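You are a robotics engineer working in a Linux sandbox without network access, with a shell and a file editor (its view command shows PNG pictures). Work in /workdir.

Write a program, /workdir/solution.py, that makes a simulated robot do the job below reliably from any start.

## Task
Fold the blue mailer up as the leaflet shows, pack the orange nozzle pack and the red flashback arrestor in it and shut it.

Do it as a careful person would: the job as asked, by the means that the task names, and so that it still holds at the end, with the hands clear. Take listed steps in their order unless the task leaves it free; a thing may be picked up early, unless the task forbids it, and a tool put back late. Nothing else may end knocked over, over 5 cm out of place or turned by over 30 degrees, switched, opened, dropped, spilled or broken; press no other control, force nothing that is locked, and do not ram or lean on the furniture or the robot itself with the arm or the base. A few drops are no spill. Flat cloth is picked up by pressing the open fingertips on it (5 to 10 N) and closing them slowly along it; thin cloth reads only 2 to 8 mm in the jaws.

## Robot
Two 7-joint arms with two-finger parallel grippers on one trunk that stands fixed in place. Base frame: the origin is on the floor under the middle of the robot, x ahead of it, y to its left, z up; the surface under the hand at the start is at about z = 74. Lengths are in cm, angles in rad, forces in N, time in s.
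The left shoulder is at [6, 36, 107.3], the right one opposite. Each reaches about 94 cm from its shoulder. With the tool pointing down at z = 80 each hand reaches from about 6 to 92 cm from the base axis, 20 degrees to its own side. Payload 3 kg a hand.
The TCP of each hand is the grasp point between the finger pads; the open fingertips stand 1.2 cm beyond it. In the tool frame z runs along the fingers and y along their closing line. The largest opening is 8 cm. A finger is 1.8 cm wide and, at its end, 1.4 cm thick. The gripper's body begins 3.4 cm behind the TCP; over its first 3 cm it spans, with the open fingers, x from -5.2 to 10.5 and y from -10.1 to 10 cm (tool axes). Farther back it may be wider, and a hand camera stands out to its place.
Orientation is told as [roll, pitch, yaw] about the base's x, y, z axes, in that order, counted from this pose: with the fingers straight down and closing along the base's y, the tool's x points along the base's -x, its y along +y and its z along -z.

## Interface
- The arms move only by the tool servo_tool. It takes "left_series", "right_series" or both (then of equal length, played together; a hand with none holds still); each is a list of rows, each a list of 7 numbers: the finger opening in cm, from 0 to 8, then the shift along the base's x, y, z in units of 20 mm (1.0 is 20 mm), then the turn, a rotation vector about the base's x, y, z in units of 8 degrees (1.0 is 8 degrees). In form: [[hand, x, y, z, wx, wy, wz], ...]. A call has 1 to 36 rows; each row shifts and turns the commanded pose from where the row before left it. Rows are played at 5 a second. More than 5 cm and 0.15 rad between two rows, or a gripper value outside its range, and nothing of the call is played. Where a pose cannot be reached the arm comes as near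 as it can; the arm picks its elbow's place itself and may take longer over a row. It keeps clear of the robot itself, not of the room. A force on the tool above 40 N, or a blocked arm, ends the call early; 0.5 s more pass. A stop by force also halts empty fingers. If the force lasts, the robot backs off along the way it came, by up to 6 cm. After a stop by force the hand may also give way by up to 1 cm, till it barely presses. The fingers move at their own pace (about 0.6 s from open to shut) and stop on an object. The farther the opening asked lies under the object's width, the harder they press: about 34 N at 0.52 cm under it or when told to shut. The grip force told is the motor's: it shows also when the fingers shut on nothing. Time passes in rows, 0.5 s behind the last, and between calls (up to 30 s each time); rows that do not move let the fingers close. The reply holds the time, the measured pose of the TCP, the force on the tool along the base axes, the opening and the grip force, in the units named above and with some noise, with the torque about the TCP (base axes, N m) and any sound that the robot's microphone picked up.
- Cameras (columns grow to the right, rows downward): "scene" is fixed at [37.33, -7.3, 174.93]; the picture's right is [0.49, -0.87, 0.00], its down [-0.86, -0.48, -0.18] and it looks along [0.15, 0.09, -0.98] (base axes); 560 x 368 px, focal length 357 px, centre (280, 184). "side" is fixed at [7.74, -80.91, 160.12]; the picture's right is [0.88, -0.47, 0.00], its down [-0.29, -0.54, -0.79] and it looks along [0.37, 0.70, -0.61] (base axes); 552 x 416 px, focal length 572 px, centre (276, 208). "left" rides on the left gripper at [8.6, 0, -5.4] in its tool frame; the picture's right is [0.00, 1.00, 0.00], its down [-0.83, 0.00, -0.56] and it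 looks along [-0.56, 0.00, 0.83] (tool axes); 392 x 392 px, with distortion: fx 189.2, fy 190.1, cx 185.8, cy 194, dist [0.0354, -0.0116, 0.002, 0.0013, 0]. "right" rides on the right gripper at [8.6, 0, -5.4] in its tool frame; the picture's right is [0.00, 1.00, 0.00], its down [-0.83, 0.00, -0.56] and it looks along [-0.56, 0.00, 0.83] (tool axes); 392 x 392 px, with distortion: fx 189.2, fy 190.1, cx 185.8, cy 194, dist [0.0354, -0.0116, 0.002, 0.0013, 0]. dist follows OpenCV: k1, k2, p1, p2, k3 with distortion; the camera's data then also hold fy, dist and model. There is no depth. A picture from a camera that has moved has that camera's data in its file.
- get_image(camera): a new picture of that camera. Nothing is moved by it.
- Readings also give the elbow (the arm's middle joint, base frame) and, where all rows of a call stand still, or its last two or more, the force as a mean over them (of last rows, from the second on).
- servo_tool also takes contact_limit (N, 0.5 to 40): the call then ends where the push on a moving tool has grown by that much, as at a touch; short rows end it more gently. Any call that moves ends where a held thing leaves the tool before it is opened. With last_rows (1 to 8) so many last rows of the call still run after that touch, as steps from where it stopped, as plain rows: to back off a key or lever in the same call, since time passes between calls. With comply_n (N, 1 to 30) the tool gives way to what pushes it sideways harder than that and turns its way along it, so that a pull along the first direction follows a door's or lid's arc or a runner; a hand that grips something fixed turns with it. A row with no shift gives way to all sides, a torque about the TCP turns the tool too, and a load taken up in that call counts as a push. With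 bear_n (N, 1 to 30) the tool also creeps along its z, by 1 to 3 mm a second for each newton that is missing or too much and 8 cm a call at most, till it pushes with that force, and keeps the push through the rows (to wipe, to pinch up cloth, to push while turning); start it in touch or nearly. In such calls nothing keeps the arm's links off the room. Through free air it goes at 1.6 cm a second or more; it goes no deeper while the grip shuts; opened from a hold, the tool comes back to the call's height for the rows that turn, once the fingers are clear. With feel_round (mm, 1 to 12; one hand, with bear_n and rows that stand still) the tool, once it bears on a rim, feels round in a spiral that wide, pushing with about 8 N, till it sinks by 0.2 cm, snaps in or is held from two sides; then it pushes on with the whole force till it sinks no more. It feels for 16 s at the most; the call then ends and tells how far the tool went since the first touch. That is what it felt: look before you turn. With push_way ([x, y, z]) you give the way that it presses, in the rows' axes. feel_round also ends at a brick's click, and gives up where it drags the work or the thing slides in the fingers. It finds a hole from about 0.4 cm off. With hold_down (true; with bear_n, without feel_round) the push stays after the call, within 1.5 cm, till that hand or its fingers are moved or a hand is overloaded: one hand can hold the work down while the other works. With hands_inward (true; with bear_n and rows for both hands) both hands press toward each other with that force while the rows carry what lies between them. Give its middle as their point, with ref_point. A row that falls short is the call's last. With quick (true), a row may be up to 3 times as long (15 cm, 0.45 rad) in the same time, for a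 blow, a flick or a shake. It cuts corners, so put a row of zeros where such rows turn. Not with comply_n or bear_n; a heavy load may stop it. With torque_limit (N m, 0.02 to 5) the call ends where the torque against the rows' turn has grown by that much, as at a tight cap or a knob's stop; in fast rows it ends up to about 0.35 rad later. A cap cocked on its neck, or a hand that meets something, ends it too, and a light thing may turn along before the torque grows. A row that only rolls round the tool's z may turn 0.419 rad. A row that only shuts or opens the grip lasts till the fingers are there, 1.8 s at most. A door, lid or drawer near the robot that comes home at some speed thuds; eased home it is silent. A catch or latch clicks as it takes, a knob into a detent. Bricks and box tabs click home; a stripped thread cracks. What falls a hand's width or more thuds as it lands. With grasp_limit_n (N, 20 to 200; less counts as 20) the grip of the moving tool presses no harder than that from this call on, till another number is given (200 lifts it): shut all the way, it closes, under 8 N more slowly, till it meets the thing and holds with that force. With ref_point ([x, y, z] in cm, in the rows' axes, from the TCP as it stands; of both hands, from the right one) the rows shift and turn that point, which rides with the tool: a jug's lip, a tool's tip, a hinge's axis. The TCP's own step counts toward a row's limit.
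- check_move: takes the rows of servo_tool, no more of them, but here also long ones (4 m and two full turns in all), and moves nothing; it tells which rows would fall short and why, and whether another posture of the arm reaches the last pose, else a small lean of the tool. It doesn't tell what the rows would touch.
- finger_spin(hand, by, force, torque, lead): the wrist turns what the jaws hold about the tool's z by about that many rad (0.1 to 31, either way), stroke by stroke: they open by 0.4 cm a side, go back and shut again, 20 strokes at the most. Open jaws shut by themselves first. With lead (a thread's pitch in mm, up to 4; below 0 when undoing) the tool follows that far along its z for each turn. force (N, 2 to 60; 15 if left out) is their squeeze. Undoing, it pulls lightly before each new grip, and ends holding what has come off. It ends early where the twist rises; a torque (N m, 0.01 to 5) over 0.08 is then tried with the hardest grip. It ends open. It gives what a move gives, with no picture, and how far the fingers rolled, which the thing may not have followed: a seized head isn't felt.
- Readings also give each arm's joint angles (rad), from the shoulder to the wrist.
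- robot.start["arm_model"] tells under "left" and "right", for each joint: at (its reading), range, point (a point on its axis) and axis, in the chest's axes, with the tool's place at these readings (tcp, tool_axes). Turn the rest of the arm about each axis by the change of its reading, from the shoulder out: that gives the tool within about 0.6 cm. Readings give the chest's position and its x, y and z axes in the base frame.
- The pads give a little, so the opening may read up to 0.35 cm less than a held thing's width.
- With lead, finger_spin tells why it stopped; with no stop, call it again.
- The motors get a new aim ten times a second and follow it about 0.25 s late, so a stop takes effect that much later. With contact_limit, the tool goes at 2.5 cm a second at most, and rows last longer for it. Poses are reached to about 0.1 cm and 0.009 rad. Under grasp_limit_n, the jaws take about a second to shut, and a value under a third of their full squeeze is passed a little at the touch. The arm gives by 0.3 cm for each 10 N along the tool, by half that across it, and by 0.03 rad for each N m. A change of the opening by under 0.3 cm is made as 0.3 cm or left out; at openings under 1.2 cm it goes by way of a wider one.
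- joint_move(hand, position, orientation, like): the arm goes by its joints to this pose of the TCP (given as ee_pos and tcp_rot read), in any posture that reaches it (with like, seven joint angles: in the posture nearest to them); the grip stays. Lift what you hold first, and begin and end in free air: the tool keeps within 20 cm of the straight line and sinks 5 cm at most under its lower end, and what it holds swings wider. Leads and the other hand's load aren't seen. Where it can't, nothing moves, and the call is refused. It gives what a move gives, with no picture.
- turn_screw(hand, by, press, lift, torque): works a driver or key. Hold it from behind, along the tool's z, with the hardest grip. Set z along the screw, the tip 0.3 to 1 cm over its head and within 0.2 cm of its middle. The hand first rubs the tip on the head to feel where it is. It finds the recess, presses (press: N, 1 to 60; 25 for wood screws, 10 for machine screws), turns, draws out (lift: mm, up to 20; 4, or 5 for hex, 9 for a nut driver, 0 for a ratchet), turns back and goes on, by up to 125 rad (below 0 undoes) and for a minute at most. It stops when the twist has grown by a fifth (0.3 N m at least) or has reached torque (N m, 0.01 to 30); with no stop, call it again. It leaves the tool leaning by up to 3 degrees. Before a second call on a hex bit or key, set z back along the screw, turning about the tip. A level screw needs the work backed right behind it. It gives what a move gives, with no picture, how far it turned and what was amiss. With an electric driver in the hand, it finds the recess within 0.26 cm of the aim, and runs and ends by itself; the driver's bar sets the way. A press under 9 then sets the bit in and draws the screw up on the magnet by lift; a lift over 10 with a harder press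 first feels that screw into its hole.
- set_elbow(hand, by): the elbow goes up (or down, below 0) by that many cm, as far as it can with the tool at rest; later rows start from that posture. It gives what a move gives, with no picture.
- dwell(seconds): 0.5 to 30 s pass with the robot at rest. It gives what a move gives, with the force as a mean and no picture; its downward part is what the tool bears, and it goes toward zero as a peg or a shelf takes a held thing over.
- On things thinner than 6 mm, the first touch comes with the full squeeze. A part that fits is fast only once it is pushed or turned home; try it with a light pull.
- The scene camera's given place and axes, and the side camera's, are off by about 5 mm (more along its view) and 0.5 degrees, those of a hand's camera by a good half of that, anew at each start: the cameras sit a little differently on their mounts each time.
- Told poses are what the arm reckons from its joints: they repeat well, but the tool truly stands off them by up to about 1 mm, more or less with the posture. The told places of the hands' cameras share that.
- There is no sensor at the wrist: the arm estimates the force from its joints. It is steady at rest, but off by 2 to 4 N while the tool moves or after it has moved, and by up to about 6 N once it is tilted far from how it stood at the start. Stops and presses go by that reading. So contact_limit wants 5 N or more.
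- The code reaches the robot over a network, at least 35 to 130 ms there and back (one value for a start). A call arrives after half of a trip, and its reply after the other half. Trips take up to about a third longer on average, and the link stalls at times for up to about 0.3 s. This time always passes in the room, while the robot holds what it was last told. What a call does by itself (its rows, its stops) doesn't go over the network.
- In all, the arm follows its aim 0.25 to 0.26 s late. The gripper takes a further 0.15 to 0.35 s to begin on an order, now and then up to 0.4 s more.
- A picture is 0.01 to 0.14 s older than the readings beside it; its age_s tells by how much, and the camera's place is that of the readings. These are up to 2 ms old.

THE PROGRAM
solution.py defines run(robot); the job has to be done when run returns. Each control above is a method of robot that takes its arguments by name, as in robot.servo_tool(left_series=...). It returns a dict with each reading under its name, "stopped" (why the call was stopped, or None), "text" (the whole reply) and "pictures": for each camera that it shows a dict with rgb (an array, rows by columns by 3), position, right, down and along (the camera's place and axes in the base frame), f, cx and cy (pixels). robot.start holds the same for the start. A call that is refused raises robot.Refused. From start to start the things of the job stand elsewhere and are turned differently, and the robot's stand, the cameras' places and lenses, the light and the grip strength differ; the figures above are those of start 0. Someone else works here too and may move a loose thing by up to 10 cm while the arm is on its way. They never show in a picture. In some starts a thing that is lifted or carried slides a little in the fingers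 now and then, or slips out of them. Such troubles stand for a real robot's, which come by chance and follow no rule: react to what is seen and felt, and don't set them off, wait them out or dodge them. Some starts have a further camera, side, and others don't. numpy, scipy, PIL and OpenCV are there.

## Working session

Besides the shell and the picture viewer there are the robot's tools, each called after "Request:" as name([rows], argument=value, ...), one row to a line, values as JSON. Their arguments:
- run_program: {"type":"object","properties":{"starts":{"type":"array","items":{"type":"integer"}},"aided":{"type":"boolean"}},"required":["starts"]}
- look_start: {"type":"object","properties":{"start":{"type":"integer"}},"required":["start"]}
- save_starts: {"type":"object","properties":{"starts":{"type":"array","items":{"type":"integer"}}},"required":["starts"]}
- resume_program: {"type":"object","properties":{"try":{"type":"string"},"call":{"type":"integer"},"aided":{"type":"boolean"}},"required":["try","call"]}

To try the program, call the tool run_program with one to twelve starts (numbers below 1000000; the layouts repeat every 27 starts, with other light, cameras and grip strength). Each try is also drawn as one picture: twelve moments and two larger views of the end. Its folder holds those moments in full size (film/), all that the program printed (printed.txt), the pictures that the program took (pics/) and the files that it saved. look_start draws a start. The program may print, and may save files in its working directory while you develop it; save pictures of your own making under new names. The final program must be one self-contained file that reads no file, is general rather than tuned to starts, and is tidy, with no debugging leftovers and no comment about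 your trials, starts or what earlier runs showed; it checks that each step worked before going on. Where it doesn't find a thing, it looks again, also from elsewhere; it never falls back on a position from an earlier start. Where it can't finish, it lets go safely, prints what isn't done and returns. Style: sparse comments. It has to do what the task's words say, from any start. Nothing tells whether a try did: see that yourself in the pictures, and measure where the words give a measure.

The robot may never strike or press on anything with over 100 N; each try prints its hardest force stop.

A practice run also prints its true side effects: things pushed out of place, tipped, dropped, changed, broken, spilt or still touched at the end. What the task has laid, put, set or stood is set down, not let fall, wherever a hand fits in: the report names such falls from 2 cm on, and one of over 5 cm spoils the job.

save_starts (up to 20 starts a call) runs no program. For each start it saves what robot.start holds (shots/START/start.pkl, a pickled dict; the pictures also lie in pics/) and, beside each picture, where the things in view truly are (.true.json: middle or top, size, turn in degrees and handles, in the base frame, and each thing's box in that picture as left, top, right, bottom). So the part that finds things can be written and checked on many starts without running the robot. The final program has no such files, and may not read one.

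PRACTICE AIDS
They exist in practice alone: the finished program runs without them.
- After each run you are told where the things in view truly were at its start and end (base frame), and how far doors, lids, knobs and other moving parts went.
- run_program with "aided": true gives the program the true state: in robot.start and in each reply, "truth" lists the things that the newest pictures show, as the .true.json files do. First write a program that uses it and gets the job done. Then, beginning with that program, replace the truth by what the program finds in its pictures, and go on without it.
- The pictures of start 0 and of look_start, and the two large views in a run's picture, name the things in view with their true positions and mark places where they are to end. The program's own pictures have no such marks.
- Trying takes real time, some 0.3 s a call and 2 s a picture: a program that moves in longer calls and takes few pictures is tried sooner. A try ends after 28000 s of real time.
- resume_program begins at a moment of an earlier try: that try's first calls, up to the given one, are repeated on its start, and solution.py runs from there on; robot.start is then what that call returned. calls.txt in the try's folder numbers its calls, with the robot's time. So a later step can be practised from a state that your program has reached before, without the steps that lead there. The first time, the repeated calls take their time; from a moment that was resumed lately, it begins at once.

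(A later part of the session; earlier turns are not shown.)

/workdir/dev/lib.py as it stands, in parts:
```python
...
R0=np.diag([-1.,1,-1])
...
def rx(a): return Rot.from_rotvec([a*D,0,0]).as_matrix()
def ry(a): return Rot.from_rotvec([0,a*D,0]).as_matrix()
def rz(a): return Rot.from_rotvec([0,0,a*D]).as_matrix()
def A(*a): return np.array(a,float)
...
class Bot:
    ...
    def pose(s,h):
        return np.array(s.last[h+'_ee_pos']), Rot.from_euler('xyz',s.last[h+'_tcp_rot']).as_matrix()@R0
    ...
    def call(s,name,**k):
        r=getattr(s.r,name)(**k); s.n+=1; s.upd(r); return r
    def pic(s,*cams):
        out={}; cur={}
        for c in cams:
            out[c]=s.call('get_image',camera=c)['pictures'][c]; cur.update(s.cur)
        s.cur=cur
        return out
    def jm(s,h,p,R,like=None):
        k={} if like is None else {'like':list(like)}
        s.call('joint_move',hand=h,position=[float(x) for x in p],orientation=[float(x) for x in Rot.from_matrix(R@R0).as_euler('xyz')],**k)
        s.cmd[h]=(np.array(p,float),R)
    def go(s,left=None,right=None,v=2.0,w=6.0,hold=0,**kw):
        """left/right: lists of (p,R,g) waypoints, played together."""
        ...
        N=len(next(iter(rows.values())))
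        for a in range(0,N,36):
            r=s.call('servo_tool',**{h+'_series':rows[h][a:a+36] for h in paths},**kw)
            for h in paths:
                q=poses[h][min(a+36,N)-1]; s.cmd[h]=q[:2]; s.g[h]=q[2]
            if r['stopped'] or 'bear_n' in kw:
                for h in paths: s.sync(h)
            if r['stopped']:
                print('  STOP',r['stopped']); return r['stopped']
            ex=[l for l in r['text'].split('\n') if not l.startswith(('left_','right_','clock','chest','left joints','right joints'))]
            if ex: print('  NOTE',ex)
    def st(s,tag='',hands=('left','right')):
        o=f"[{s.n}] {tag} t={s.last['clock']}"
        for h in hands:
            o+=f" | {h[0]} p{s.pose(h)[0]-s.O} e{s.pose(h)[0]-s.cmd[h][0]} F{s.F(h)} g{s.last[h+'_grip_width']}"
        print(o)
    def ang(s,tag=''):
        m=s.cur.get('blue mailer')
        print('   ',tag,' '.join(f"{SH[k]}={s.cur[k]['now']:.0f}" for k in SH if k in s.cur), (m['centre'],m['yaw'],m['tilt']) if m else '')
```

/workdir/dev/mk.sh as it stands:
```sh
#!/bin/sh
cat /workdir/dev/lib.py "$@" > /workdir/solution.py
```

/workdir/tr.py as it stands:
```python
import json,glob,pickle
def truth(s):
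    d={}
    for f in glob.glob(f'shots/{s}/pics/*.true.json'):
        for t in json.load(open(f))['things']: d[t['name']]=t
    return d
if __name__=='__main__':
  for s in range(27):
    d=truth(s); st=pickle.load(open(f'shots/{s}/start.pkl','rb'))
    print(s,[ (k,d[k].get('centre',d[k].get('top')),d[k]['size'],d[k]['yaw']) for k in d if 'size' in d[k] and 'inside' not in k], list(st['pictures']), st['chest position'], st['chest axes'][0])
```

Request:
run_program(starts=[0], aided=true)

```text
start 0: the program ran to its end; ended at 60 s after 35 calls; force stops 0; side effects: mailer is still touched; picture: runs/004_start0/film.png
truly, at the start (base frame, cm): blue mailer middle [47.5, 8.0, 74.1], turned -90.0 degrees; orange nozzle pack middle [52.2, 41.3, 74.9], turned 89.0 degrees; blue mailer inside top [47.9, 8.0, 74.3], turned -90.0 degrees; red flashback arrestor middle [57.6, -24.7, 75.0], turned -64.0 degrees; blue mailer left inner wall middle [47.5, 27.9, 74.1], turned to 0.0 degrees (shut 90.0, open 0.0); blue mailer left wall top middle [47.5, 24.5, 74.1], turned to 0.0 degrees (shut 90.0, open 0.0); blue mailer right wall top middle [47.5, -8.5, 74.1], turned to 0.0 degrees (shut 90.0, open 0.0); blue mailer right outer wall middle [47.5, -5.0, 74.1], turned to 0.0 degrees (shut 90.0, open 0.0); blue mailer right inner wall middle [47.5, -11.9, 74.1], turned to 0.0 degrees (shut 90.0, open 0.0); blue mailer left outer wall middle [47.5, 21.0, 74.1], turned to 0.0 degrees (shut 90.0, open 0.0); blue mailer left front ear middle [38.3, 20.3, 74.1], turned to -0.0 degrees (shut 90.0, open 0.0); blue mailer right back ear middle [56.7, -4.2, 74.1], turned to 0.0 degrees (shut 90.0, open 0.0); blue mailer right front ear middle [38.3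, -4.2, 74.1], turned to -0.0 degrees (shut 90.0, open 0.0); blue mailer left back ear middle [56.7, 20.3, 74.1], turned to 0.0 degrees (shut 90.0, open 0.0); blue mailer back wall middle [56.8, 8.0, 74.1], turned to -0.0 degrees (shut 90.0, open 0.0); blue mailer front wall middle [38.2, 8.0, 74.1], turned to 0.0 degrees (shut 90.0, open 0.0)
truly, at the end (base frame, cm): blue mailer middle [47.7, 7.8, 74.1], turned -89.0 degrees; orange nozzle pack middle [52.2, 41.3, 74.9], turned 89.0 degrees; blue mailer inside top [48.1, 7.8, 74.3], turned -89.0 degrees; red flashback arrestor middle [57.6, -24.7, 75.0], turned -64.0 degrees; blue mailer left outer wall middle [47.6, 20.8, 74.1], turned to 0.0 degrees (shut 90.0, open 0.0); blue mailer left back ear middle [56.7, 20.1, 74.2], turned to 0.0 degrees (shut 90.0, open 0.0); blue mailer left wall top middle [47.5, 24.3, 74.2], turned to -0.0 degrees (shut 90.0, open 0.0); blue mailer front wall middle [38.4, 7.7, 74.2], turned to 1.1 degrees (shut 90.0, open 0.0); blue mailer back wall middle [57.0, 7.9, 74.1], turned to 0.0 degrees (shut 90.0, open 0.0); blue mailer right front ear middle [38.7, -4.6, 74.2], turned to -0.0 degrees (shut 90.0, open 0.0); blue mailer left front ear middle [38.4, 19.9, 74.2], turned to 0.0 degrees (shut 90.0, open 0.0); blue mailer left inner wall middle [47.5, 27.7, 74.2], turned to -0.0 degrees (shut 90.0, open 0.0); blue mailer left lid wing middle [66.1, 19.1, 74.2], turned to 0.0 degrees (shut 90.0, open 0.0); blue mailer right outer wall middle [47.9, -5.2, 74.2], turned to 0.0 degrees (shut 90.0, open 0.0); blue mailer lid middle [66.2, 8.0, 74.2], turned to -0.0 degrees (shut 90.0, open 0.0); blue mailer right wall top middle [47.9, -8.7, 74.2], turned to 0.0 degrees (shut 90.0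, open 0.0)
truly, parts that move: blue mailer left inner wall turns from 90 (shut) to 0 (open) degrees: 0 at the start, 0 to 0 on the way, -0 at the end; blue mailer left wall top turns from 90 (shut) to 0 (open) degrees: 0 at the start, 0 to 0 on the way, -0 at the end; blue mailer right wall top turns from 90 (shut) to 0 (open) degrees: 0 at the start, 0 to 0 on the way, 0 at the end; blue mailer right outer wall turns from 90 (shut) to 0 (open) degrees: 0 at the start, 0 to 0 on the way, 0 at the end; blue mailer right inner wall turns from 90 (shut) to 0 (open) degrees: 0 at the start, 0 to 0 on the way, 0 at the end; blue mailer left outer wall turns from 90 (shut) to 0 (open) degrees: 0 at the start, 0 to 0 on the way, 0 at the end; blue mailer left front ear turns from 90 (shut) to 0 (open) degrees: -0 at the start, -0 to -0 on the way, 0 at the end; blue mailer right back ear turns from 90 (shut) to 0 (open) degrees: 0 at the start, 0 to 0 on the way, 0 at the end
[ 0.82  4.71 14.6 ] g0.0 | r p[-13.1   -5.98   1.25] e[-0.1   0.02  0.01] F[-4.35 -0.88  0.37] g0.0
[19] arc 5 t=31.2 | l p[2.27 6.8  1.79] e[ 0.08 -0.09  0.  ] F[ 0.85  4.57 14.67] g0.0 | r p[-12.98  -5.95   1.74] e[-0.    0.05 -0.02] F[-0.33  0.46 -0.21] g0.0
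     F=1 B=0 Lid=-0 lFe=0 lBe=0 lO=0 lT=-0 lI=-0 lW=0 rFe=0 rO=0 rT=0 ([47.7, 7.8, 74.1], -89.0, 0)
[20] arc 10 t=32.8 | l p[2.27 6.8  1.79] e[ 0.08 -0.09  0.  ] F[ 0.83  4.53 14.7 ] g0.0 | r p[-12.91  -5.99   2.3 ] e[-0.    0.01  0.03] F[-0.22 -0.74  0.4 ] g0.0
     F=1 B=0 Lid=-0 lFe=0 lBe=0 lO=0 lT=-0 lI=-0 lW=0 rFe=0 rO=0 rT=0 ([47.7, 7.8, 74.1], -89.0, 0)
[21] arc 20 t=34.8 | l p[2.27 6.8  1.79] e[ 0.08 -0.09  0.  ] F[ 0.88  4.51 14.64] g0.0 | r p[-12.67  -6.03   3.26] e[-0.03 -0.03 -0.02] F[-0.44 -0.28 -1.13] g0.0
     F=1 B=0 Lid=-0 lFe=0 lBe=0 lO=0 lT=-0 lI=-0 lW=0 rFe=0 rO=0 rT=0 ([47.7, 7.8, 74.1], -89.0, 0)
[24] arc 30 t=37.1 | l p[2.26 6.8  1.79] e[ 0.07 -0.09  0.  ] F[ 0.84  4.56 14.69] g0.0 | r p[-12.24  -6.04   4.15] e[-0.04 -0.04 -0.06] F[ 1.29 -0.36  0.06] g0.0
     F=1 B=0 Lid=-0 lFe=0 lBe=0 lO=0 lT=-0 lI=-0 lW=0 rFe=0 rO=0 rT=0 ([47.7, 7.8, 74.1], -89.0, 0)
[25] arc 45 t=39.5 | l p[2.26 6.8  1.79] e[ 0.07 -0.09  0.  ] F[ 0.84  4.43 14.78] g0.0 | r p[-11.24  -6.     5.46] e[0.02 0.   0.01] F[-0.67  0.42 -1.08] g0.0
     F=1 B=0 Lid=-0 lFe=0 lBe=0 lO=0 lT=-0 lI=-0 lW=0 rFe=0 rO=0 rT=0 ([47.7, 7.8, 74.1], -89.0, 0)
[26] arc 60 t=41.9 | l p[2.26 6.79 1.79] e[ 0.07 -0.1   0.  ] F[ 0.81  4.4  14.75] g0.0 | r p[-10.01  -5.97   6.41] e[0.02 0.03 0.02] F[-0.58  0.49  0.19] g0.0
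     F=1 B=0 Lid=-0 lFe=0 lBe=0 lO=0 lT=-0 lI=-0 lW=0 rFe=0 rO=0 rT=0 ([47.7, 7.8, 74.1], -89.0, 0)
[29] arc 75 t=44.5 | l p[2.26 6.79 1.79] e[ 0.07 -0.1   0.  ] F[ 0.81  4.41 14.75] g0.0 | r p[-8.53 -5.98  7.01] e[0.06 0.02 0.02] F[ 0.06 -1.   -1.18] g0.0
     F=1 B=0 Lid=-0 lFe=0 lBe=0 lO=0 lT=-0 lI=-0 lW=0 rFe=0 rO=0 rT=0 ([47.7, 7.8, 74.1], -89.0, 0)
[30] arc 90 t=46.9 | l p[2.26 6.79 1.79] e[ 0.07 -0.1   0.  ] F[ 0.88  4.26 14.68] g0.0 | r p[-7.01 -5.98  7.17] e[ 0.04  0.02 -0.02] F[-0.32 -0.11 -1.64] g0.0
     F=1 B=0 lFe=0 lBe=0 lO=0 lT=-0 lI=-0 lW=0 rFe=0 rO=0 rT=0 rI=0 ([47.7, 7.8, 74.1], -89.0, 0)
    released F=1 B=0 Lid=-0 lFe=0 lBe=0 lO=0 lT=-0 lI=-0 lW=0 rFe=0 rO=0 rT=0 ([47.7, 7.8, 74.1], -89.0, 0)
    10 s F=1 B=0 Lid=-0 lFe=0 lBe=0 lO=0 lT=-0 lI=-0 lW=0 rFe=-0 rO=0 rT=0 ([47.7, 7.8, 74.1], -89.0, 0)
     F=1 B=0 Lid=-0 lFe=0 lBe=0 lO=0 lT=-0 lI=-0 lW=0 rFe=-0 rO=0 rT=0 ([47.7, 7.8, 74.1], -89.0, 0)
```

```bash
cd /workdir; head -20 runs/004_start0/printed.txt | cut -c1-220; cat > dev/v.py <<'E'
import sys,glob,cv2,numpy as np,os
# usage: v.py run pattern cols scale
run=sys.argv[1]; d=sorted(glob.glob(f'/workdir/runs/{run}*'))[-1] if run!='-' else sorted(glob.glob('/workdir/runs/*'))[-1]
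fs=[]
for p in sys.argv[2].split(','): fs+=sorted(glob.glob(f'{d}/{p}.png' if '/' in p else f'{d}/pics/{p}.png'))
cols=int(sys.argv[3]); sc=float(sys.argv[4])
crop=[int(x) for x in sys.argv[5].split(',')] if len(sys.argv)>5 else None
ims=[]
for f in fs:
    im=cv2.imread(f)
    if crop: im=im[crop[1]:crop[3],crop[0]:crop[2]]
    im=cv2.resize(im,None,fx=sc,fy=sc,interpolation=cv2.INTER_CUBIC if sc>1 else cv2.INTER_AREA)
    if im.mean()<90: im=(255*(im/255.)**0.75).astype(np.uint8)
    cv2.putText(im,os.path.basename(f)[:-4],(4,14),0,0.5,(0,255,255),1); ims.append(im)
H=max(i.shape[0] for i in ims); W=max(i.shape[1] for i in ims)
rows=(len(ims)+cols-1)//cols; out=np.zeros((rows*H,cols*W,3),np.uint8)
for k,i in enumerate(ims): out[k//cols*H:k//cols*H+i.shape[0],k%cols*W:k%cols*W+i.shape[1]]=i
cv2.imwrite('/workdir/viz/a.png',out); print(d,len(fs),out.shape)
E
ls runs/004_start0/pics | grep png | tr '\n' ' '; python3 dev/v.py 004 '01*,02[0-4]*' 3 1
```

```text
[1] above t=3.8 | l p[ 2.06  6.96 20.05] e[ 0.06 -0.04  0.05] F[-0.8  1.6  1.3] g0.0 | r p[-14.11  -7.95  20.  ] e[-0.11  0.05  0.  ] F[ 0.8 -0.7 -0.3] g0.0
[2] low t=6.6 | l p[2.12 7.02 3.58] e[0.12 0.02 0.08] F[-0.75  1.16  2.19] g0.0 | r p[-14.1   -6.02   3.02] e[-0.1  -0.02  0.02] F[ 0.07  0.13 -0.49] g0.0
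  STOP stopped in row 14 (right hand): the force on the tool changed by as much as was asked; the commanded pose now lies on the row's line, as far along as the tool got
[3] r touch t=10.0 | l p[2.11 7.03 3.59] e[0.11 0.03 0.09] F[-0.8  1.6  2.2] g0.0 | r p[-14.08  -5.95   1.23] e[0. 0. 0.] F[-0.1  0.5  1.4] g0.0
[4] r rest t=11.4 | l p[2.11 7.02 3.59] e[0.11 0.02 0.09] F[-0.82  1.58  2.22] g0.0 | r p[-14.08  -5.94   1.23] e[0.   0.01 0.  ] F[-0.03  0.51  1.51] g0.0
  STOP stopped in row 15 (left hand): the force on the tool changed by as much as was asked; the commanded pose now lies on the row's line, as far along as the tool got
[5] l touch t=15.0 | l p[2.14 7.01 1.83] e[0. 0. 0.] F[-0.6  0.6  1. ] g0.0 | r p[-14.08  -5.95   1.23] e[0. 0. 0.] F[0.  0.7 1.3] g0.0
[6] l hold t=16.4 | l p[2.19 6.89 1.79] e[0. 0. 0.] F[-2.31  5.24 12.67] g0.0 | r p[-14.1   -5.94   1.24] e[-0.02  0.01  0.01] F[0.14 0.63 1.31] g0.0
     F=0 B=0 Lid=-0 lFe=0 lBe=0 lO=0 lT=-0 lI=-0 lW=0 rFe=0 rO=-0 rT=-0 ([47.6, 7.9, 74.1], -90.0, 0)
[10] z t=18.2 | l p[2.19 6.89 1.79] e[0. 0. 0.] F[-2.42  5.87 14.51] g0.0 | r p[-13.98  -5.98   1.24] e[0.02 0.02 0.04] F[ 0.87 -0.35  0.51] g0.0
[11] z t=19.6 | l p[2.19 6.88 1.79] e[ 0.   -0.01  0.  ] F[-2.3   5.8  14.44] g0.0 | r p[-13.98  -5.97   1.24] e[ 0.02  0.03 -0.01] F[ 0.86 -0.34  0.47] g0.0
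[12] z t=21.0 | l p[2.19 6.88 1.79] e[ 0.   -0.01  0.  ] F[-2.24  5.67 14.44] g0.0 | r p[-13.98  -5.97   1.24] e[ 0.02  0.03 -0.06] F[ 0.88 -0.36  0.47] g0.0
[14] x t=24.0 | l p[2.2  6.86 1.79] e[ 0.01 -0.03  0.  ] F[-2.51  5.92 15.09] g0.0 | r p[-13.42  -6.01   1.28] e[-0.02 -0.01  0.04] F[-0.78  1.02 -1.17] g0.0
[15] x t=25.4 | l p[2.2  6.86 1.79] e[ 0.01 -0.03  0.  ] F[-2.42  5.79 15.03] g0.0 | r p[-13.35  -5.96   1.22] e[-0.05  0.04 -0.02] F[-1.14 -0.52  1.34] g0.0
[16] x t=26.8 | l p[2.21 6.85 1.79] e[ 0.02 -0.04  0.  ] F[-2.13  5.66 14.88] g0.0 | r p[-13.26  -6.     1.23] e[-0.06  0.   -0.01] F[-1.89  0.08 -0.52] g0.0
[17] x t=28.2 | l p[2.23 6.83 1.79] e[ 0.04 -0.06  0.  ] F[-1.01  4.49 14.55] g0.0 | r p[-13.19  -6.05   1.24] e[-0.09 -0.05  0.  ] F[-2.81 -0.68 -0.2 ] g0.0
[18] x t=29.6 | l p[2.26 6.81 1.79] e[ 0.07 -0.08  0.  ] F[ 0.82  4.71 14.6 ] g0.0 | r p[-13.1   -5.98   1.25] e[-0.1   0.02  0.01] F[-4.35 -0.88  0.37] g0.0
[19] arc 5 t=31.2 | l p[2.27 6.8  1.79] e[ 0.08 -0.09  0.  ] F[ 0.85  4.57 14.67] g0.0 | r p[-12.98  -5.95   1.74] e[-0.    0.05 -0.02] F[-0.33  0.46 -0.21] g0.0
     F=1 B=0 Lid=-0 lFe=0 lBe=0 lO=0 lT=-0 lI=-0 lW=0 rFe=0 rO=0 rT=0 ([47.7, 7.8, 74.1], -89.0, 0)
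[20] arc 10 t=32.8 | l p[2.27 6.8  1.79] e[ 0.08 -0.09  0.  ] F[ 0.83  4.53 14.7 ] g0.0 | r p[-12.91  -5.99   2.3 ] e[-0.    0.01  0.03] F[-0.22 -0.74  0.4 ] g0.0
000_left.png 000_right.png 000_scene.png 000_side.png 009_scene.png 010_side.png 011_right.png 027_side.png 028_right.png 033_side.png 034_right.png 041_scene.png 042_side.png 043_right.png /workdir/runs/004_start0 2 (416, 1656, 3)
```

View /workdir/viz/a.png

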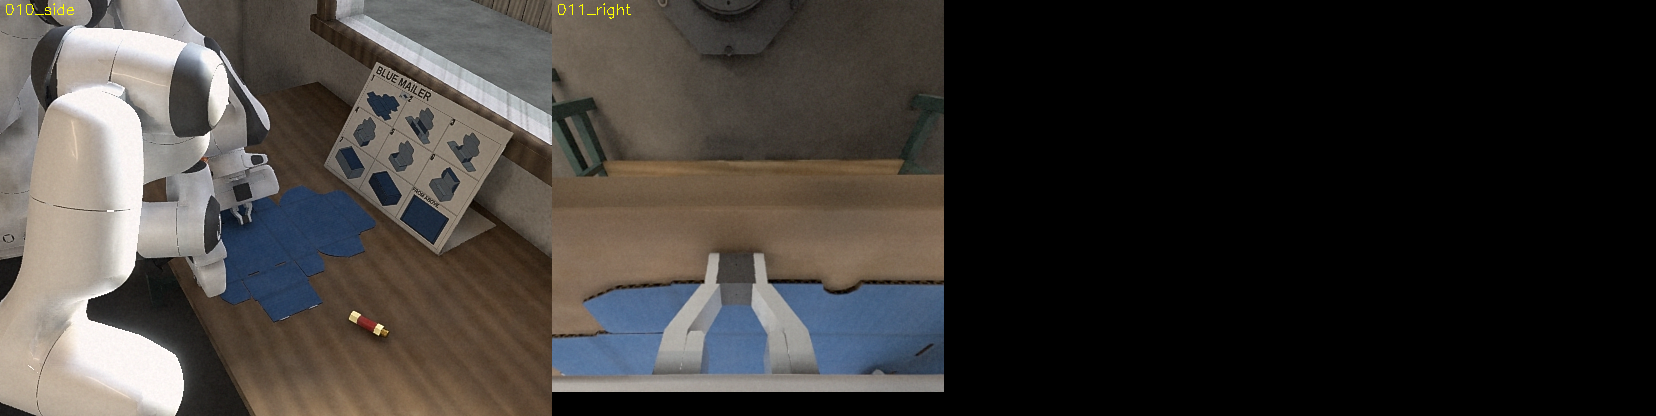

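```bash
cd /workdir; sed -i "s/print('  STOP',r\['stopped'\])/print('  STOP',r['stopped'][:90])/" dev/lib.py; cat > dev/e2.py <<'E'
def look(target,campos,up=A(0,0,1)):
    al=(target-campos)/np.linalg.norm(target-campos); ri=np.cross(up,al); ri/=np.linalg.norm(ri); dn=np.cross(al,ri)
    C=np.array([ri,dn,al]).T; Ct=np.array([[0,1,0],[-0.8266,0,-0.5628],[-0.5628,0,0.8266]]).T
    R=C@Ct.T; R=Rot.from_matrix(R).as_matrix()
    return campos-R@A(8.6,0,-5.4),R
def run(robot):
    b=Bot(robot); c=b.tr['blue mailer']['centre']; O=b.O=A(c[0],c[1],74.0)
    b.go(left=(O+A(3,7,20),rx(-20)@rz(-90)@R0,0),right=(O+A(-14,-8,20),R0,0),v=3)
    b.go(left=(O+A(3,7,2.5),),right=(O+A(-14,-7,2),),hold=2); b.st('low')
    b.go(left=(O+A(3,7,0.5),),v=0.15,contact_limit=5); b.st('l touch')
    b.go(left=(None,),hold=3,bear_n=25,hold_down=True,push_way=[0,0,-1]); b.st('l hold'); 
    b.pic('scene'); b.ang()
    for F in (6,10):
        b.go(right=[(O+A(-14,-7,3),),(O+A(-14,-7,1.25),)],v=1,hold=1)
        b.go(right=(O+A(-13.5,-7,1.25),),v=.5,hold=1)
        b.go(right=(None,),hold=5,bear_n=F,push_way=[1,0,0]); b.st('bear')
        for k in range(3):
            b.go(right=(b.cmd['right'][0]+A(0,0,0.4),),v=0.1,bear_n=F,push_way=[1,0,0]); b.st('up',['right']); b.ang()
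        b.go(right=(b.cmd['right'][0]+A(-2,0,1),),hold=2); b.ang('rel')
    Rr=ry(-4)@rz(90)@R0
    b.go(right=(O+A(-14,-12,10),),hold=1)
    b.go(right=(O+A(-9.5,-12,10),Rr,8),hold=1)
    for F in (6,10):
        b.go(right=[(O+A(-9.3,-8,3),),(O+A(-9.3,-8,1.65),)],v=1,hold=1); b.st('pad')
        b.go(right=(O+A(-9.3,-8,1.0),),v=0.1,contact_limit=5); b.st('touch',['right'])
        b.go(right=(b.cmd['right'][0]+A(0,0,0.03),))
        b.go(right=(None,),hold=5,bear_n=F,push_way=[1,0,0]); b.st('bear')
        b.pic('right')
        for k in range(3):
            b.go(right=(b.cmd['right'][0]+A(0,0,0.4),),v=0.1,bear_n=F,push_way=[1,0,0]); b.st('up',['right']); b.ang()
        b.pic('right')
        b.go(right=(b.cmd['right'][0]+A(-1,0,1),),hold=2); b.ang('rel')
    b.go(left=(O+A(3,20,25),),right=(A(50,-2,100),R0,3))
    p,R=look(A(50,-2,102),A(50,16,100)); print(p)
    b.jm('left',p,R); b.go(left=(None,None,8),hold=3)
    for yaw in (0,45,90):
        b.go(right=(A(50,-2,100),rz(yaw)@R0),hold=2); b.pic('left'); print(b.pose('right'))
E
dev/mk.sh dev/e2.py
```

```text
(no output)
```

Request:
run_program(starts=[0], aided=true)

```text
start 0: the program crashed; ended at 63 s after 43 calls; force stops 0; side effects: none; picture: runs/005_start0/film.png
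truly, at the start (base frame, cm): blue mailer middle [47.5, 8.0, 74.1], turned -90.0 degrees; orange nozzle pack middle [52.2, 41.3, 74.9], turned 89.0 degrees; blue mailer inside top [47.9, 8.0, 74.3], turned -90.0 degrees; red flashback arrestor middle [57.6, -24.7, 75.0], turned -64.0 degrees; blue mailer left inner wall middle [47.5, 27.9, 74.1], turned to 0.0 degrees (shut 90.0, open 0.0); blue mailer left wall top middle [47.5, 24.5, 74.1], turned to 0.0 degrees (shut 90.0, open 0.0); blue mailer right wall top middle [47.5, -8.5, 74.1], turned to 0.0 degrees (shut 90.0, open 0.0); blue mailer right outer wall middle [47.5, -5.0, 74.1], turned to 0.0 degrees (shut 90.0, open 0.0); blue mailer right inner wall middle [47.5, -11.9, 74.1], turned to 0.0 degrees (shut 90.0, open 0.0); blue mailer left outer wall middle [47.5, 21.0, 74.1], turned to 0.0 degrees (shut 90.0, open 0.0); blue mailer left front ear middle [38.3, 20.3, 74.1], turned to -0.0 degrees (shut 90.0, open 0.0); blue mailer right back ear middle [56.7, -4.2, 74.1], turned to 0.0 degrees (shut 90.0, open 0.0); blue mailer right front ear middle [38.3, -4.2, 74.1], turned to -0.0 degrees (shut 90.0, open 0.0); blue mailer left back ear middle [56.7, 20.3, 74.1], turned to 0.0 degrees (shut 90.0, open 0.0); blue mailer back wall middle [56.8, 8.0, 74.1], turned to -0.0 degrees (shut 90.0, open 0.0); blue mailer front wall middle [38.2, 8.0, 74.1], turned to 0.0 degrees (shut 90.0, open 0.0)
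truly, at the end (base frame, cm): blue mailer middle [48.3, 7.9, 74.1], turned -85.0 degrees; orange nozzle pack middle [52.2, 41.3, 74.9], turned 89.0 degrees; blue mailer inside top [48.7, 7.9, 74.3], turned -85.0 degrees; red flashback arrestor middle [57.6, -24.7, 75.0], turned -64.0 degrees; blue mailer left inner wall middle [46.8, 27.7, 74.2], turned to -0.0 degrees (shut 90.0, open 0.0); blue mailer left wall top middle [47.0, 24.3, 74.2], turned to -0.0 degrees (shut 90.0, open 0.0); blue mailer left outer wall middle [47.3, 20.8, 74.2], turned to 0.0 degrees (shut 90.0, open 0.0); blue mailer left back ear middle [56.5, 20.8, 74.2], turned to 0.0 degrees (shut 90.0, open 0.0); blue mailer right outer wall middle [49.4, -5.1, 74.2], turned to 0.1 degrees (shut 90.0, open 0.0); blue mailer right wall top middle [49.6, -8.6, 74.2], turned to -0.0 degrees (shut 90.0, open 0.0); blue mailer right back ear middle [58.4, -3.6, 74.2], turned to 0.0 degrees (shut 90.0, open 0.0); blue mailer right inner wall middle [49.9, -12.0, 74.2], turned to -0.0 degrees (shut 90.0, open 0.0); blue mailer right front ear middle [40.2, -5.0, 74.2], turned to 0.1 degrees (shut 90.0, open 0.0); blue mailer left front ear middle [38.2, 19.4, 74.2], turned to 0.0 degrees (shut 90.0, open 0.0); blue mailer back wall middle [57.6, 8.6, 74.2], turned to 0.0 degrees (shut 90.0, open 0.0); blue mailer left lid wing middle [65.9, 20.4, 74.2], turned to 0.0 degrees (shut 90.0, open 0.0)
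truly, parts that move: blue mailer left inner wall turns from 90 (shut) to 0 (open) degrees: 0 at the start, 0 to 0 on the way, -0 at the end; blue mailer left wall top turns from 90 (shut) to 0 (open) degrees: 0 at the start, 0 to 0 on the way, -0 at the end; blue mailer right wall top turns from 90 (shut) to 0 (open) degrees: 0 at the start, 0 to 0 on the way, -0 at the end; blue mailer right outer wall turns from 90 (shut) to 0 (open) degrees: 0 at the start, 0 to 0.1 on the way, 0.1 at the end; blue mailer right inner wall turns from 90 (shut) to 0 (open) degrees: 0 at the start, 0 to 0 on the way, -0 at the end; blue mailer left outer wall turns from 90 (shut) to 0 (open) degrees: 0 at the start, 0 to 0 on the way, 0 at the end; blue mailer left front ear turns from 90 (shut) to 0 (open) degrees: -0 at the start, -0 to -0 on the way, 0 at the end; blue mailer right back ear turns from 90 (shut) to 0 (open) degrees: 0 at the start, 0 to 0 on the way, 0 at the end
=0 lO=0 lT=-0 lI=-0 lW=0 rFe=0 rO=0 rT=-0 rI=-0 ([48.2, 7.8, 74.1], -87.0, 0)
[29] up t=47.4 | r p[-6.69 -8.06  2.84] e[0. 0. 0.] F[-1.7  0.8  0.1] g8.01
     F=0 B=0 lFe=0 lBe=0 lO=0 lT=-0 lI=-0 lW=0 rFe=0 rO=0 rT=-0 rI=-0 ([48.2, 7.8, 74.1], -87.0, 0)
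    rel F=0 B=0 lFe=0 lBe=0 lO=0 lT=-0 lI=-0 lW=0 rFe=0 rO=0 rT=-0 rI=-0 ([48.2, 7.8, 74.1], -87.0, 0)
[32] pad t=50.3 | l p[3.36 6.94 1.72] e[ 0.29 -0.01  0.  ] F[-2.   0.4 25.3] g0.0 | r p[-9.27 -8.    1.65] e[0.03 0.   0.  ] F[-1.   0.6 -0.7] g8.01
  STOP stopped in row 3 (right hand): the force on the tool changed by as much as was asked; the 
[33] touch t=51.4 | r p[-9.23 -7.97  1.62] e[0. 0. 0.] F[ 0.9 -0.3  0.5] g8.01
[35] bear t=54.0 | l p[3.38 6.94 1.72] e[ 0.31 -0.01  0.  ] F[-1.87  0.29 25.25] g0.0 | r p[-7.33 -8.04  1.64] e[0. 0. 0.] F[-1.72  0.08  0.02] g8.01
[37] up t=55.5 | r p[-6.79 -7.99  2.  ] e[0. 0. 0.] F[-1.1  0.6 -0.9] g8.01
     F=1 B=0 lFe=0 lBe=0 lO=0 lT=-0 lI=-0 lW=0 rFe=0 rO=0 rT=-0 rI=-0 ([48.4, 7.8, 74.1], -85.0, 0)
[38] up t=56.9 | r p[-5.7  -7.93  2.43] e[0. 0. 0.] F[-0.3  1.2 -0.5] g8.01
     F=1 B=0 lFe=0 lBe=0 lO=0 lT=-0 lI=-0 lW=0 rFe=0 rO=0 rT=-0 rI=-0 ([48.4, 7.8, 74.1], -85.0, 0)
[39] up t=58.3 | r p[-4.26 -7.96  2.79] e[0. 0. 0.] F[ 0.5  1.  -0.6] g8.01
     F=1 B=0 lFe=0 lBe=0 lO=0 lT=-0 lI=-0 rFe=0 rBe=0 rO=0 rT=-0 rI=-0 ([48.4, 7.8, 74.1], -85.0, 0)
    rel F=1 B=0 lFe=0 lBe=0 lO=0 lT=-0 lI=-0 lW=0 rFe=0 rO=0 rT=-0 rI=-0 ([48.4, 7.8, 74.1], -85.0, 0)
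[ 50.     7.2  105.07]
Traceback (most recent call last):
  File "solution.py", line 114, in run
    b.jm('left',p,R); b.go(left=(None,None,8),hold=3)
    ~~~~^^^^^^^^^^^^
  File "solution.py", line 38, in jm
    s.call('joint_move',hand=h,position=[float(x) for x in p],orientation=[float(x) for x in Rot.from_matrix(R@R0).as_euler('xyz')],**k)
    ~~~~~~^^^^^^^^^^^^^^^^^^^^^^^^^^^^^^^^^^^^^^^^^^^^^^^^^^^^^^^^^^^^^^^^^^^^^^^^^^^^^^^^^^^^^^^^^^^^^^^^^^^^^^^^^^^^^^^^^^^^^^^^^^^^^^
  File "solution.py", line 29, in call
    r=getattr(s.r,name)(**k); s.n+=1; s.upd(r); return r
Refused: it found no way there; nothing moved
```

```bash
cd /workdir; head -32 runs/005_start0/printed.txt | cut -c1-170 | grep -v '^    '; python3 dev/v.py 005 '0[1-9]*right' 4 1
```

```text
[2] low t=6.9 | l p[3.04 7.02 2.55] e[0.04 0.02 0.05] F[-0.96  0.71 -0.27] g0.0 | r p[-14.15  -6.93   2.04] e[-0.15  0.07  0.04] F[-0.3  -0.17  0.8 ] g0.0
  STOP stopped in row 8 (left hand): the force on the tool changed by as much as was asked; the c
[3] l touch t=9.1 | l p[3.06 6.96 1.76] e[0. 0. 0.] F[-1.5  0.9  2.3] g0.0 | r p[-14.15  -6.94   2.04] e[-0.15  0.06  0.04] F[-0.1 -0.6  2.2] g0.0
[4] l hold t=10.5 | l p[3.07 6.95 1.72] e[0. 0. 0.] F[-7.2   2.42 21.58] g0.0 | r p[-14.19  -6.95   2.06] e[-0.19  0.05  0.06] F[-0.14 -0.54  2.23] g0.0
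[8] bear t=14.8 | l p[3.15 6.95 1.74] e[0.08 0.   0.02] F[-6.53  1.96 24.42] g0.0 | r p[-13.12  -7.05   1.26] e[0. 0. 0.] F[-2.89 -1.34 -0.27] g0.0
[9] up t=16.2 | r p[-12.89  -6.96   1.6 ] e[0. 0. 0.] F[-3.2  0.   0.4] g0.0
[10] up t=17.6 | r p[-12.2   -6.94   2.07] e[0. 0. 0.] F[ 0.6 -0.5  0.5] g0.0
[11] up t=19.0 | r p[-11.29  -6.93   2.51] e[0. 0. 0.] F[-0.2 -0.7  0. ] g0.0
[15] bear t=24.7 | l p[3.25 6.92 1.72] e[ 0.18 -0.03  0.  ] F[-4.65  0.89 25.97] g0.0 | r p[-12.72  -7.08   1.25] e[0. 0. 0.] F[-3.25 -0.26  0.77] g0.0
[16] up t=26.1 | r p[-12.29  -7.04   1.54] e[0. 0. 0.] F[-5.4  0.3 -1.8] g0.0
[17] up t=27.5 | r p[-10.89  -7.05   2.03] e[0. 0. 0.] F[ 0.2  0.9 -0.2] g0.0
[18] up t=28.9 | r p[-9.48 -7.04  2.44] e[0. 0. 0.] F[-0.2 -0.4  0.8] g0.0
[22] pad t=39.1 | l p[3.36 6.94 1.72] e[ 0.29 -0.01  0.  ] F[-2.   0.4 25.7] g0.0 | r p[-9.36 -8.04  1.6 ] e[-0.06 -0.04 -0.05] F[-0.6  0.   0.2] g8.01
  STOP stopped in row 4 (right hand): the force on the tool changed by as much as was asked; the 
[23] touch t=40.4 | r p[-9.41 -8.05  1.59] e[0. 0. 0.] F[-0.7  0.   1.5] g8.01
[25] bear t=43.0 | l p[3.36 6.94 1.72] e[ 0.29 -0.01  0.  ] F[-1.98  0.4  25.39] g0.0 | r p[-8.79 -8.01  1.67] e[0. 0. 0.] F[-1.33  0.53 -0.5 ] g8.01
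[27] up t=44.5 | r p[-8.21 -8.02  1.99] e[0. 0. 0.] F[-0.5  0.9 -0.2] g8.01
[28] up t=45.9 | r p[-7.37 -8.06  2.44] e[0. 0. 0.] F[-0.5  1.3 -0.7] g8.01
[29] up t=47.4 | r p[-6.69 -8.06  2.84] e[0. 0. 0.] F[-1.7  0.8  0.1] g8.01
/workdir/runs/005_start0 4 (392, 1568, 3)
```

View /workdir/viz/a.png

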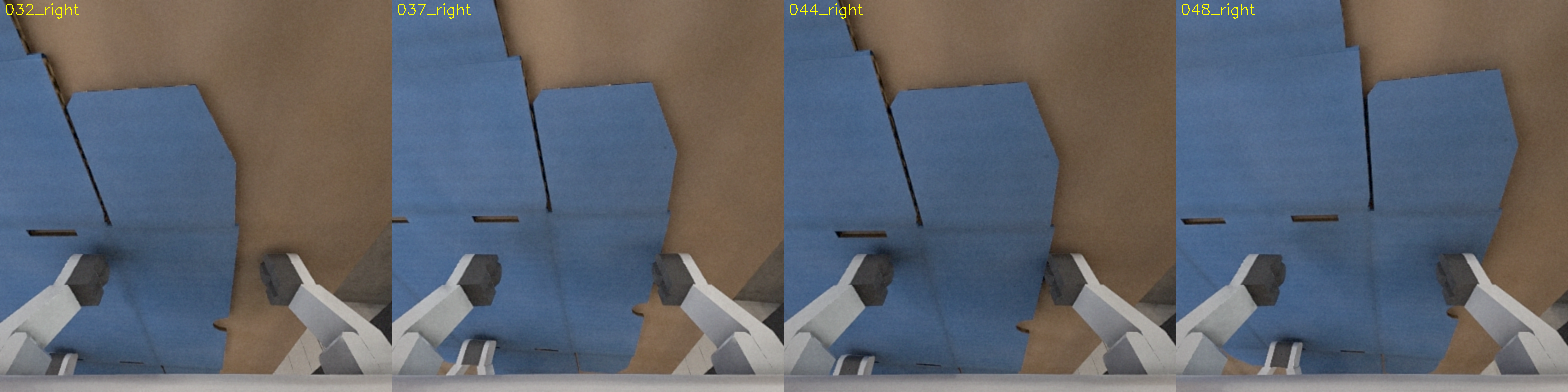

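```bash
cd /workdir; cat > dev/cam.py <<'E'
import numpy as np, cv2, json, pickle
def load(f):
    p=json.load(open(f[:-4]+'.json')); p={k:(np.array(v) if isinstance(v,list) else v) for k,v in p.items()}
    p['rgb']=cv2.imread(f)[...,::-1]; return p
def proj(p,X):
    d=np.asarray(X,float)-p['position']; z=d@p['along']; x=d@p['right']/z; y=d@p['down']/z
    if 'dist' in p:
        k1,k2,p1,p2,k3=p['dist']; r2=np.minimum(x*x+y*y,3); f=1+k1*r2+k2*r2*r2+k3*r2**3
        x,y=x*f+2*p1*x*y+p2*(r2+2*x*x),y*f+p1*(r2+2*y*y)+2*p2*x*y
    u=np.stack([p['f']*x+p['cx'],p.get('fy',p['f'])*y+p['cy']],-1)
    u[z<=0]=-1e4
    return u
def rect(p,O,xr,yr,z,res):
    xs=np.arange(xr[1],xr[0],-res); ys=np.arange(yr[1],yr[0],-res)
    X,Y=np.meshgrid(xs,ys,indexing='ij'); P=np.stack([X+O[0],Y+O[1],np.full_like(X,z)],-1)
    u=proj(p,P).astype(np.float32)
    return cv2.remap(np.ascontiguousarray(p['rgb']),u[...,0],u[...,1],cv2.INTER_CUBIC)
E
python3 -c "
import sys; sys.path.insert(0,'dev')
from cam import *
from tr import truth
ims=[]
for s in (2,19,22,23,9,10):
  O=truth(s)['blue mailer']['centre']
  p=load(f'shots/{s}/pics/000_scene.png')
  im=rect(p,O,(-25,55),(-60,60),74.0,0.2)
  for x in range(-20,55,10): cv2.line(im,(0,int((55-x)/.2)),(15,int((55-x)/.2)),(0,255,0)); cv2.putText(im,str(x),(15,int((55-x)/.2)),0,.4,(0,255,0))
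  ims.append(im[...,::-1])
cv2.imwrite('viz/a.png',np.vstack([np.hstack(ims[:3]),np.hstack(ims[3:])]))
p=load('shots/0/pics/000_right.png'); O=(47.5,8)
im=rect(p,O,(-15,33),(-25,18),74.3,0.04)
im=(255*(im/255.)**.8).astype(np.uint8)
for x in range(-14,33,2): 
  cv2.line(im,(0,int((33-x)/.04)),(15,int((33-x)/.04)),(0,255,0)); cv2.putText(im,str(x),(15,int((33-x)/.04)+4),0,.4,(0,255,0))
for y in range(-24,18,2): 
  cv2.line(im,(int((18-y)/.04),0),(int((18-y)/.04),15),(0,255,0)); cv2.putText(im,str(y),(int((18-y)/.04)-5,28),0,.4,(0,255,0))
cv2.imwrite('viz/b.png',im[...,::-1])
"; grep -a "'leaflet'" runs/00*/printed.txt | head -2
```

```text
(no output)
```

View /workdir/viz/a.png

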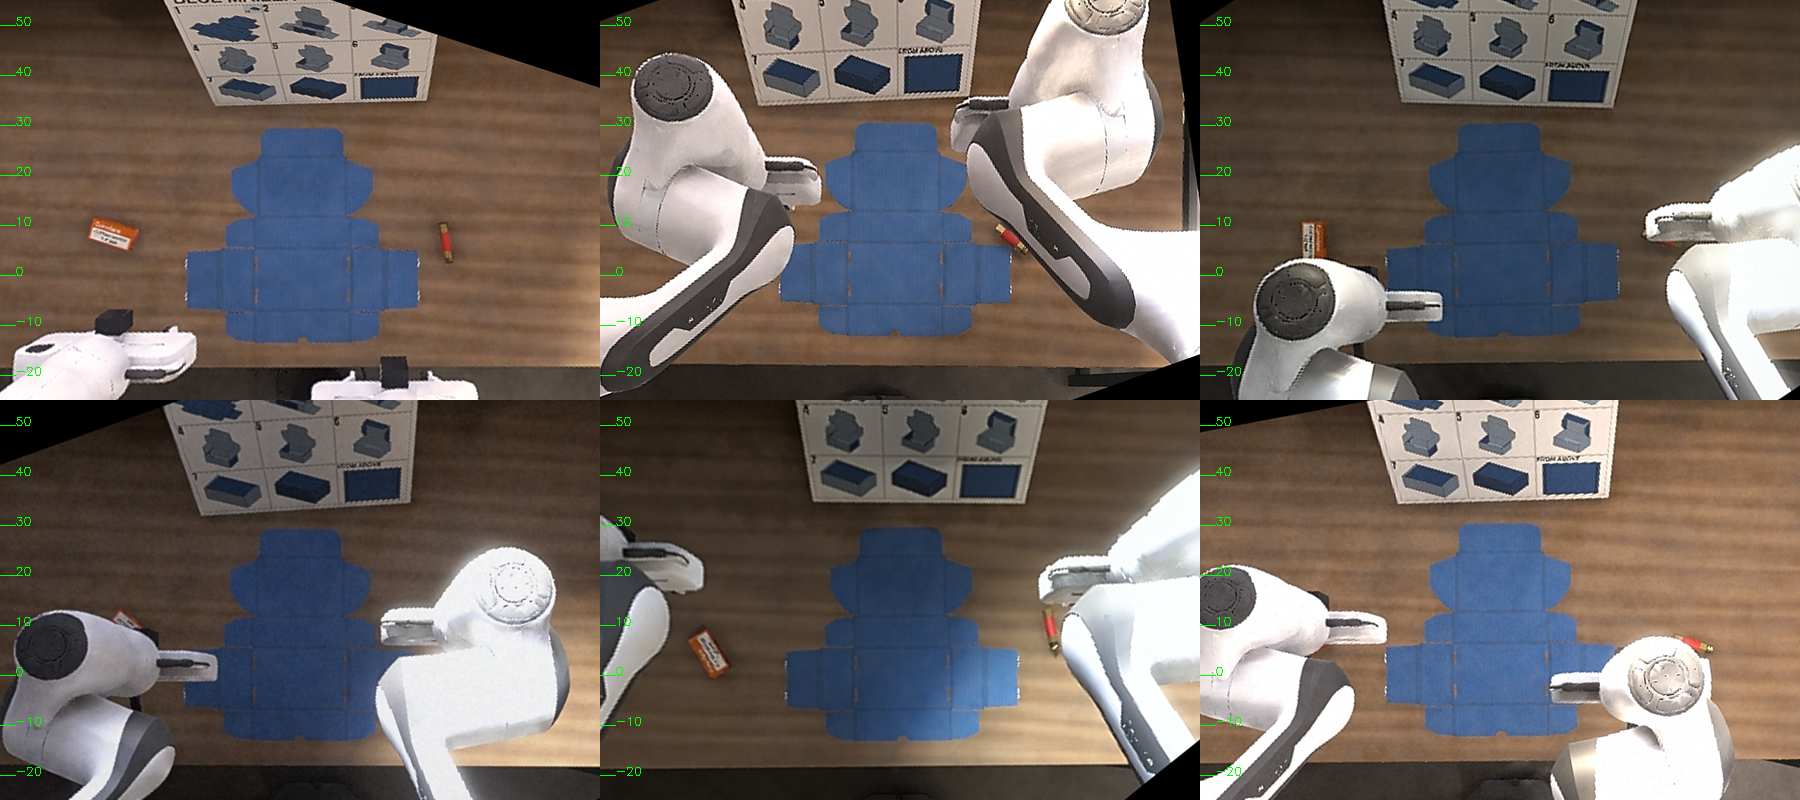

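View /workdir/viz/b.png

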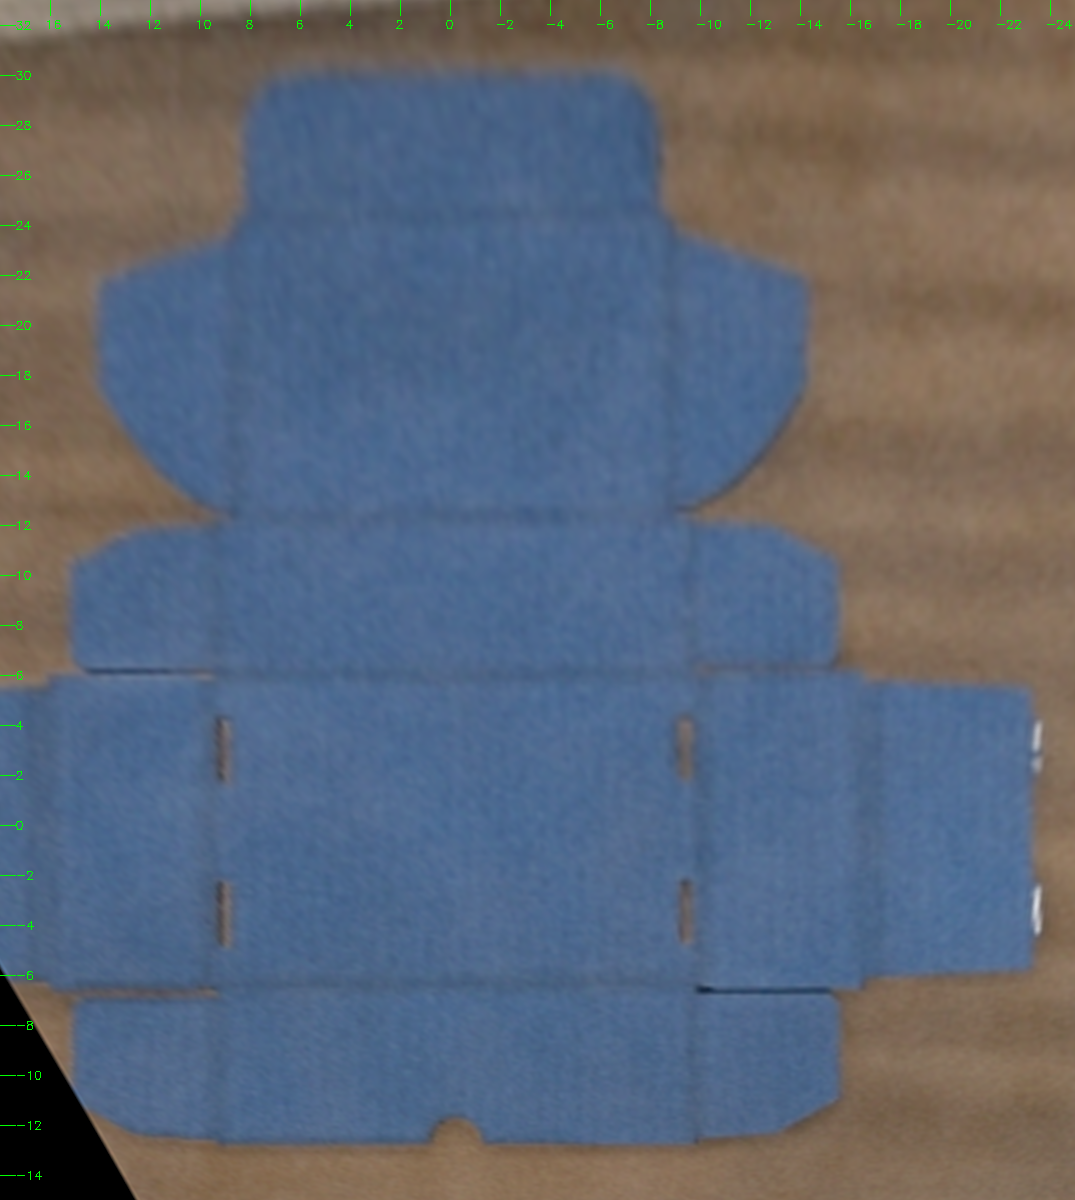

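```bash
cd /workdir; cat > dev/e3.py <<'E'
def run(robot):
    b=Bot(robot); c=b.tr['blue mailer']['centre']; O=b.O=A(c[0],c[1],74.0)
    Rr=ry(-35)@R0
    b.go(left=(O+A(4,0,20),ry(20)@rz(-90)@R0,0),right=(O+A(-24,-22,20),R0,0),v=3)
    b.go(left=(O+A(4,0,2.5),),hold=2); b.st('low')
    b.go(left=(O+A(4,0,0.5),),v=0.15,contact_limit=5); b.st('l touch')
    b.go(left=(None,),hold=3,bear_n=8,push_way=[0,0,-1])
    b.go(left=(b.cmd['left'][0]+A(-10,0,0),),v=0.5,bear_n=8,push_way=[0,0,-1]); b.st('dragged')
    b.go(left=(None,),hold=3,bear_n=25,hold_down=True,push_way=[0,0,-1]); b.st('l hold'); 
    b.pic('scene','side'); b.ang()
    c=b.tr['blue mailer']['centre']; O=b.O=A(c[0],c[1],74.0)
    b.go(right=[(O+A(-17,-20,5),Rr),(O+A(-16,-7,-1),),(O+A(-12.3,-7,-1),)],hold=3); b.st('under'); b.pic('side','right'); b.ang()
    for z in (-0.5,0,0.5,1,2):
        b.go(right=(O+A(-12.3,-7,z),),v=0.2,hold=4); b.st('z',['right']); b.ang()
    def at(a,r=4.8):
        return O+A(-6.15-r*np.cos(a*D),-7,0.15+r*np.sin(a*D))+A(-np.sin(a*D),0,-np.cos(a*D))*1.5
    for a in (45,70,90,110,130):
        b.go(right=[(at(x),) for x in range(20,a+1,5)],v=0.5,hold=4); b.st(f'a {a}',['right']); b.pic('right'); b.ang()
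        b.go(right=[(at(x),) for x in range(a-5,15,-5)],v=0.5,hold=2); b.ang('back')
        b.call('dwell',seconds=5); b.ang('5 s')
    b.call('dwell',seconds=30); b.ang('35 s')
    b.call('dwell',seconds=30); b.ang('65 s')
    b.pic('scene','side')
E
dev/mk.sh dev/e3.py
```

```text
(no output)
```

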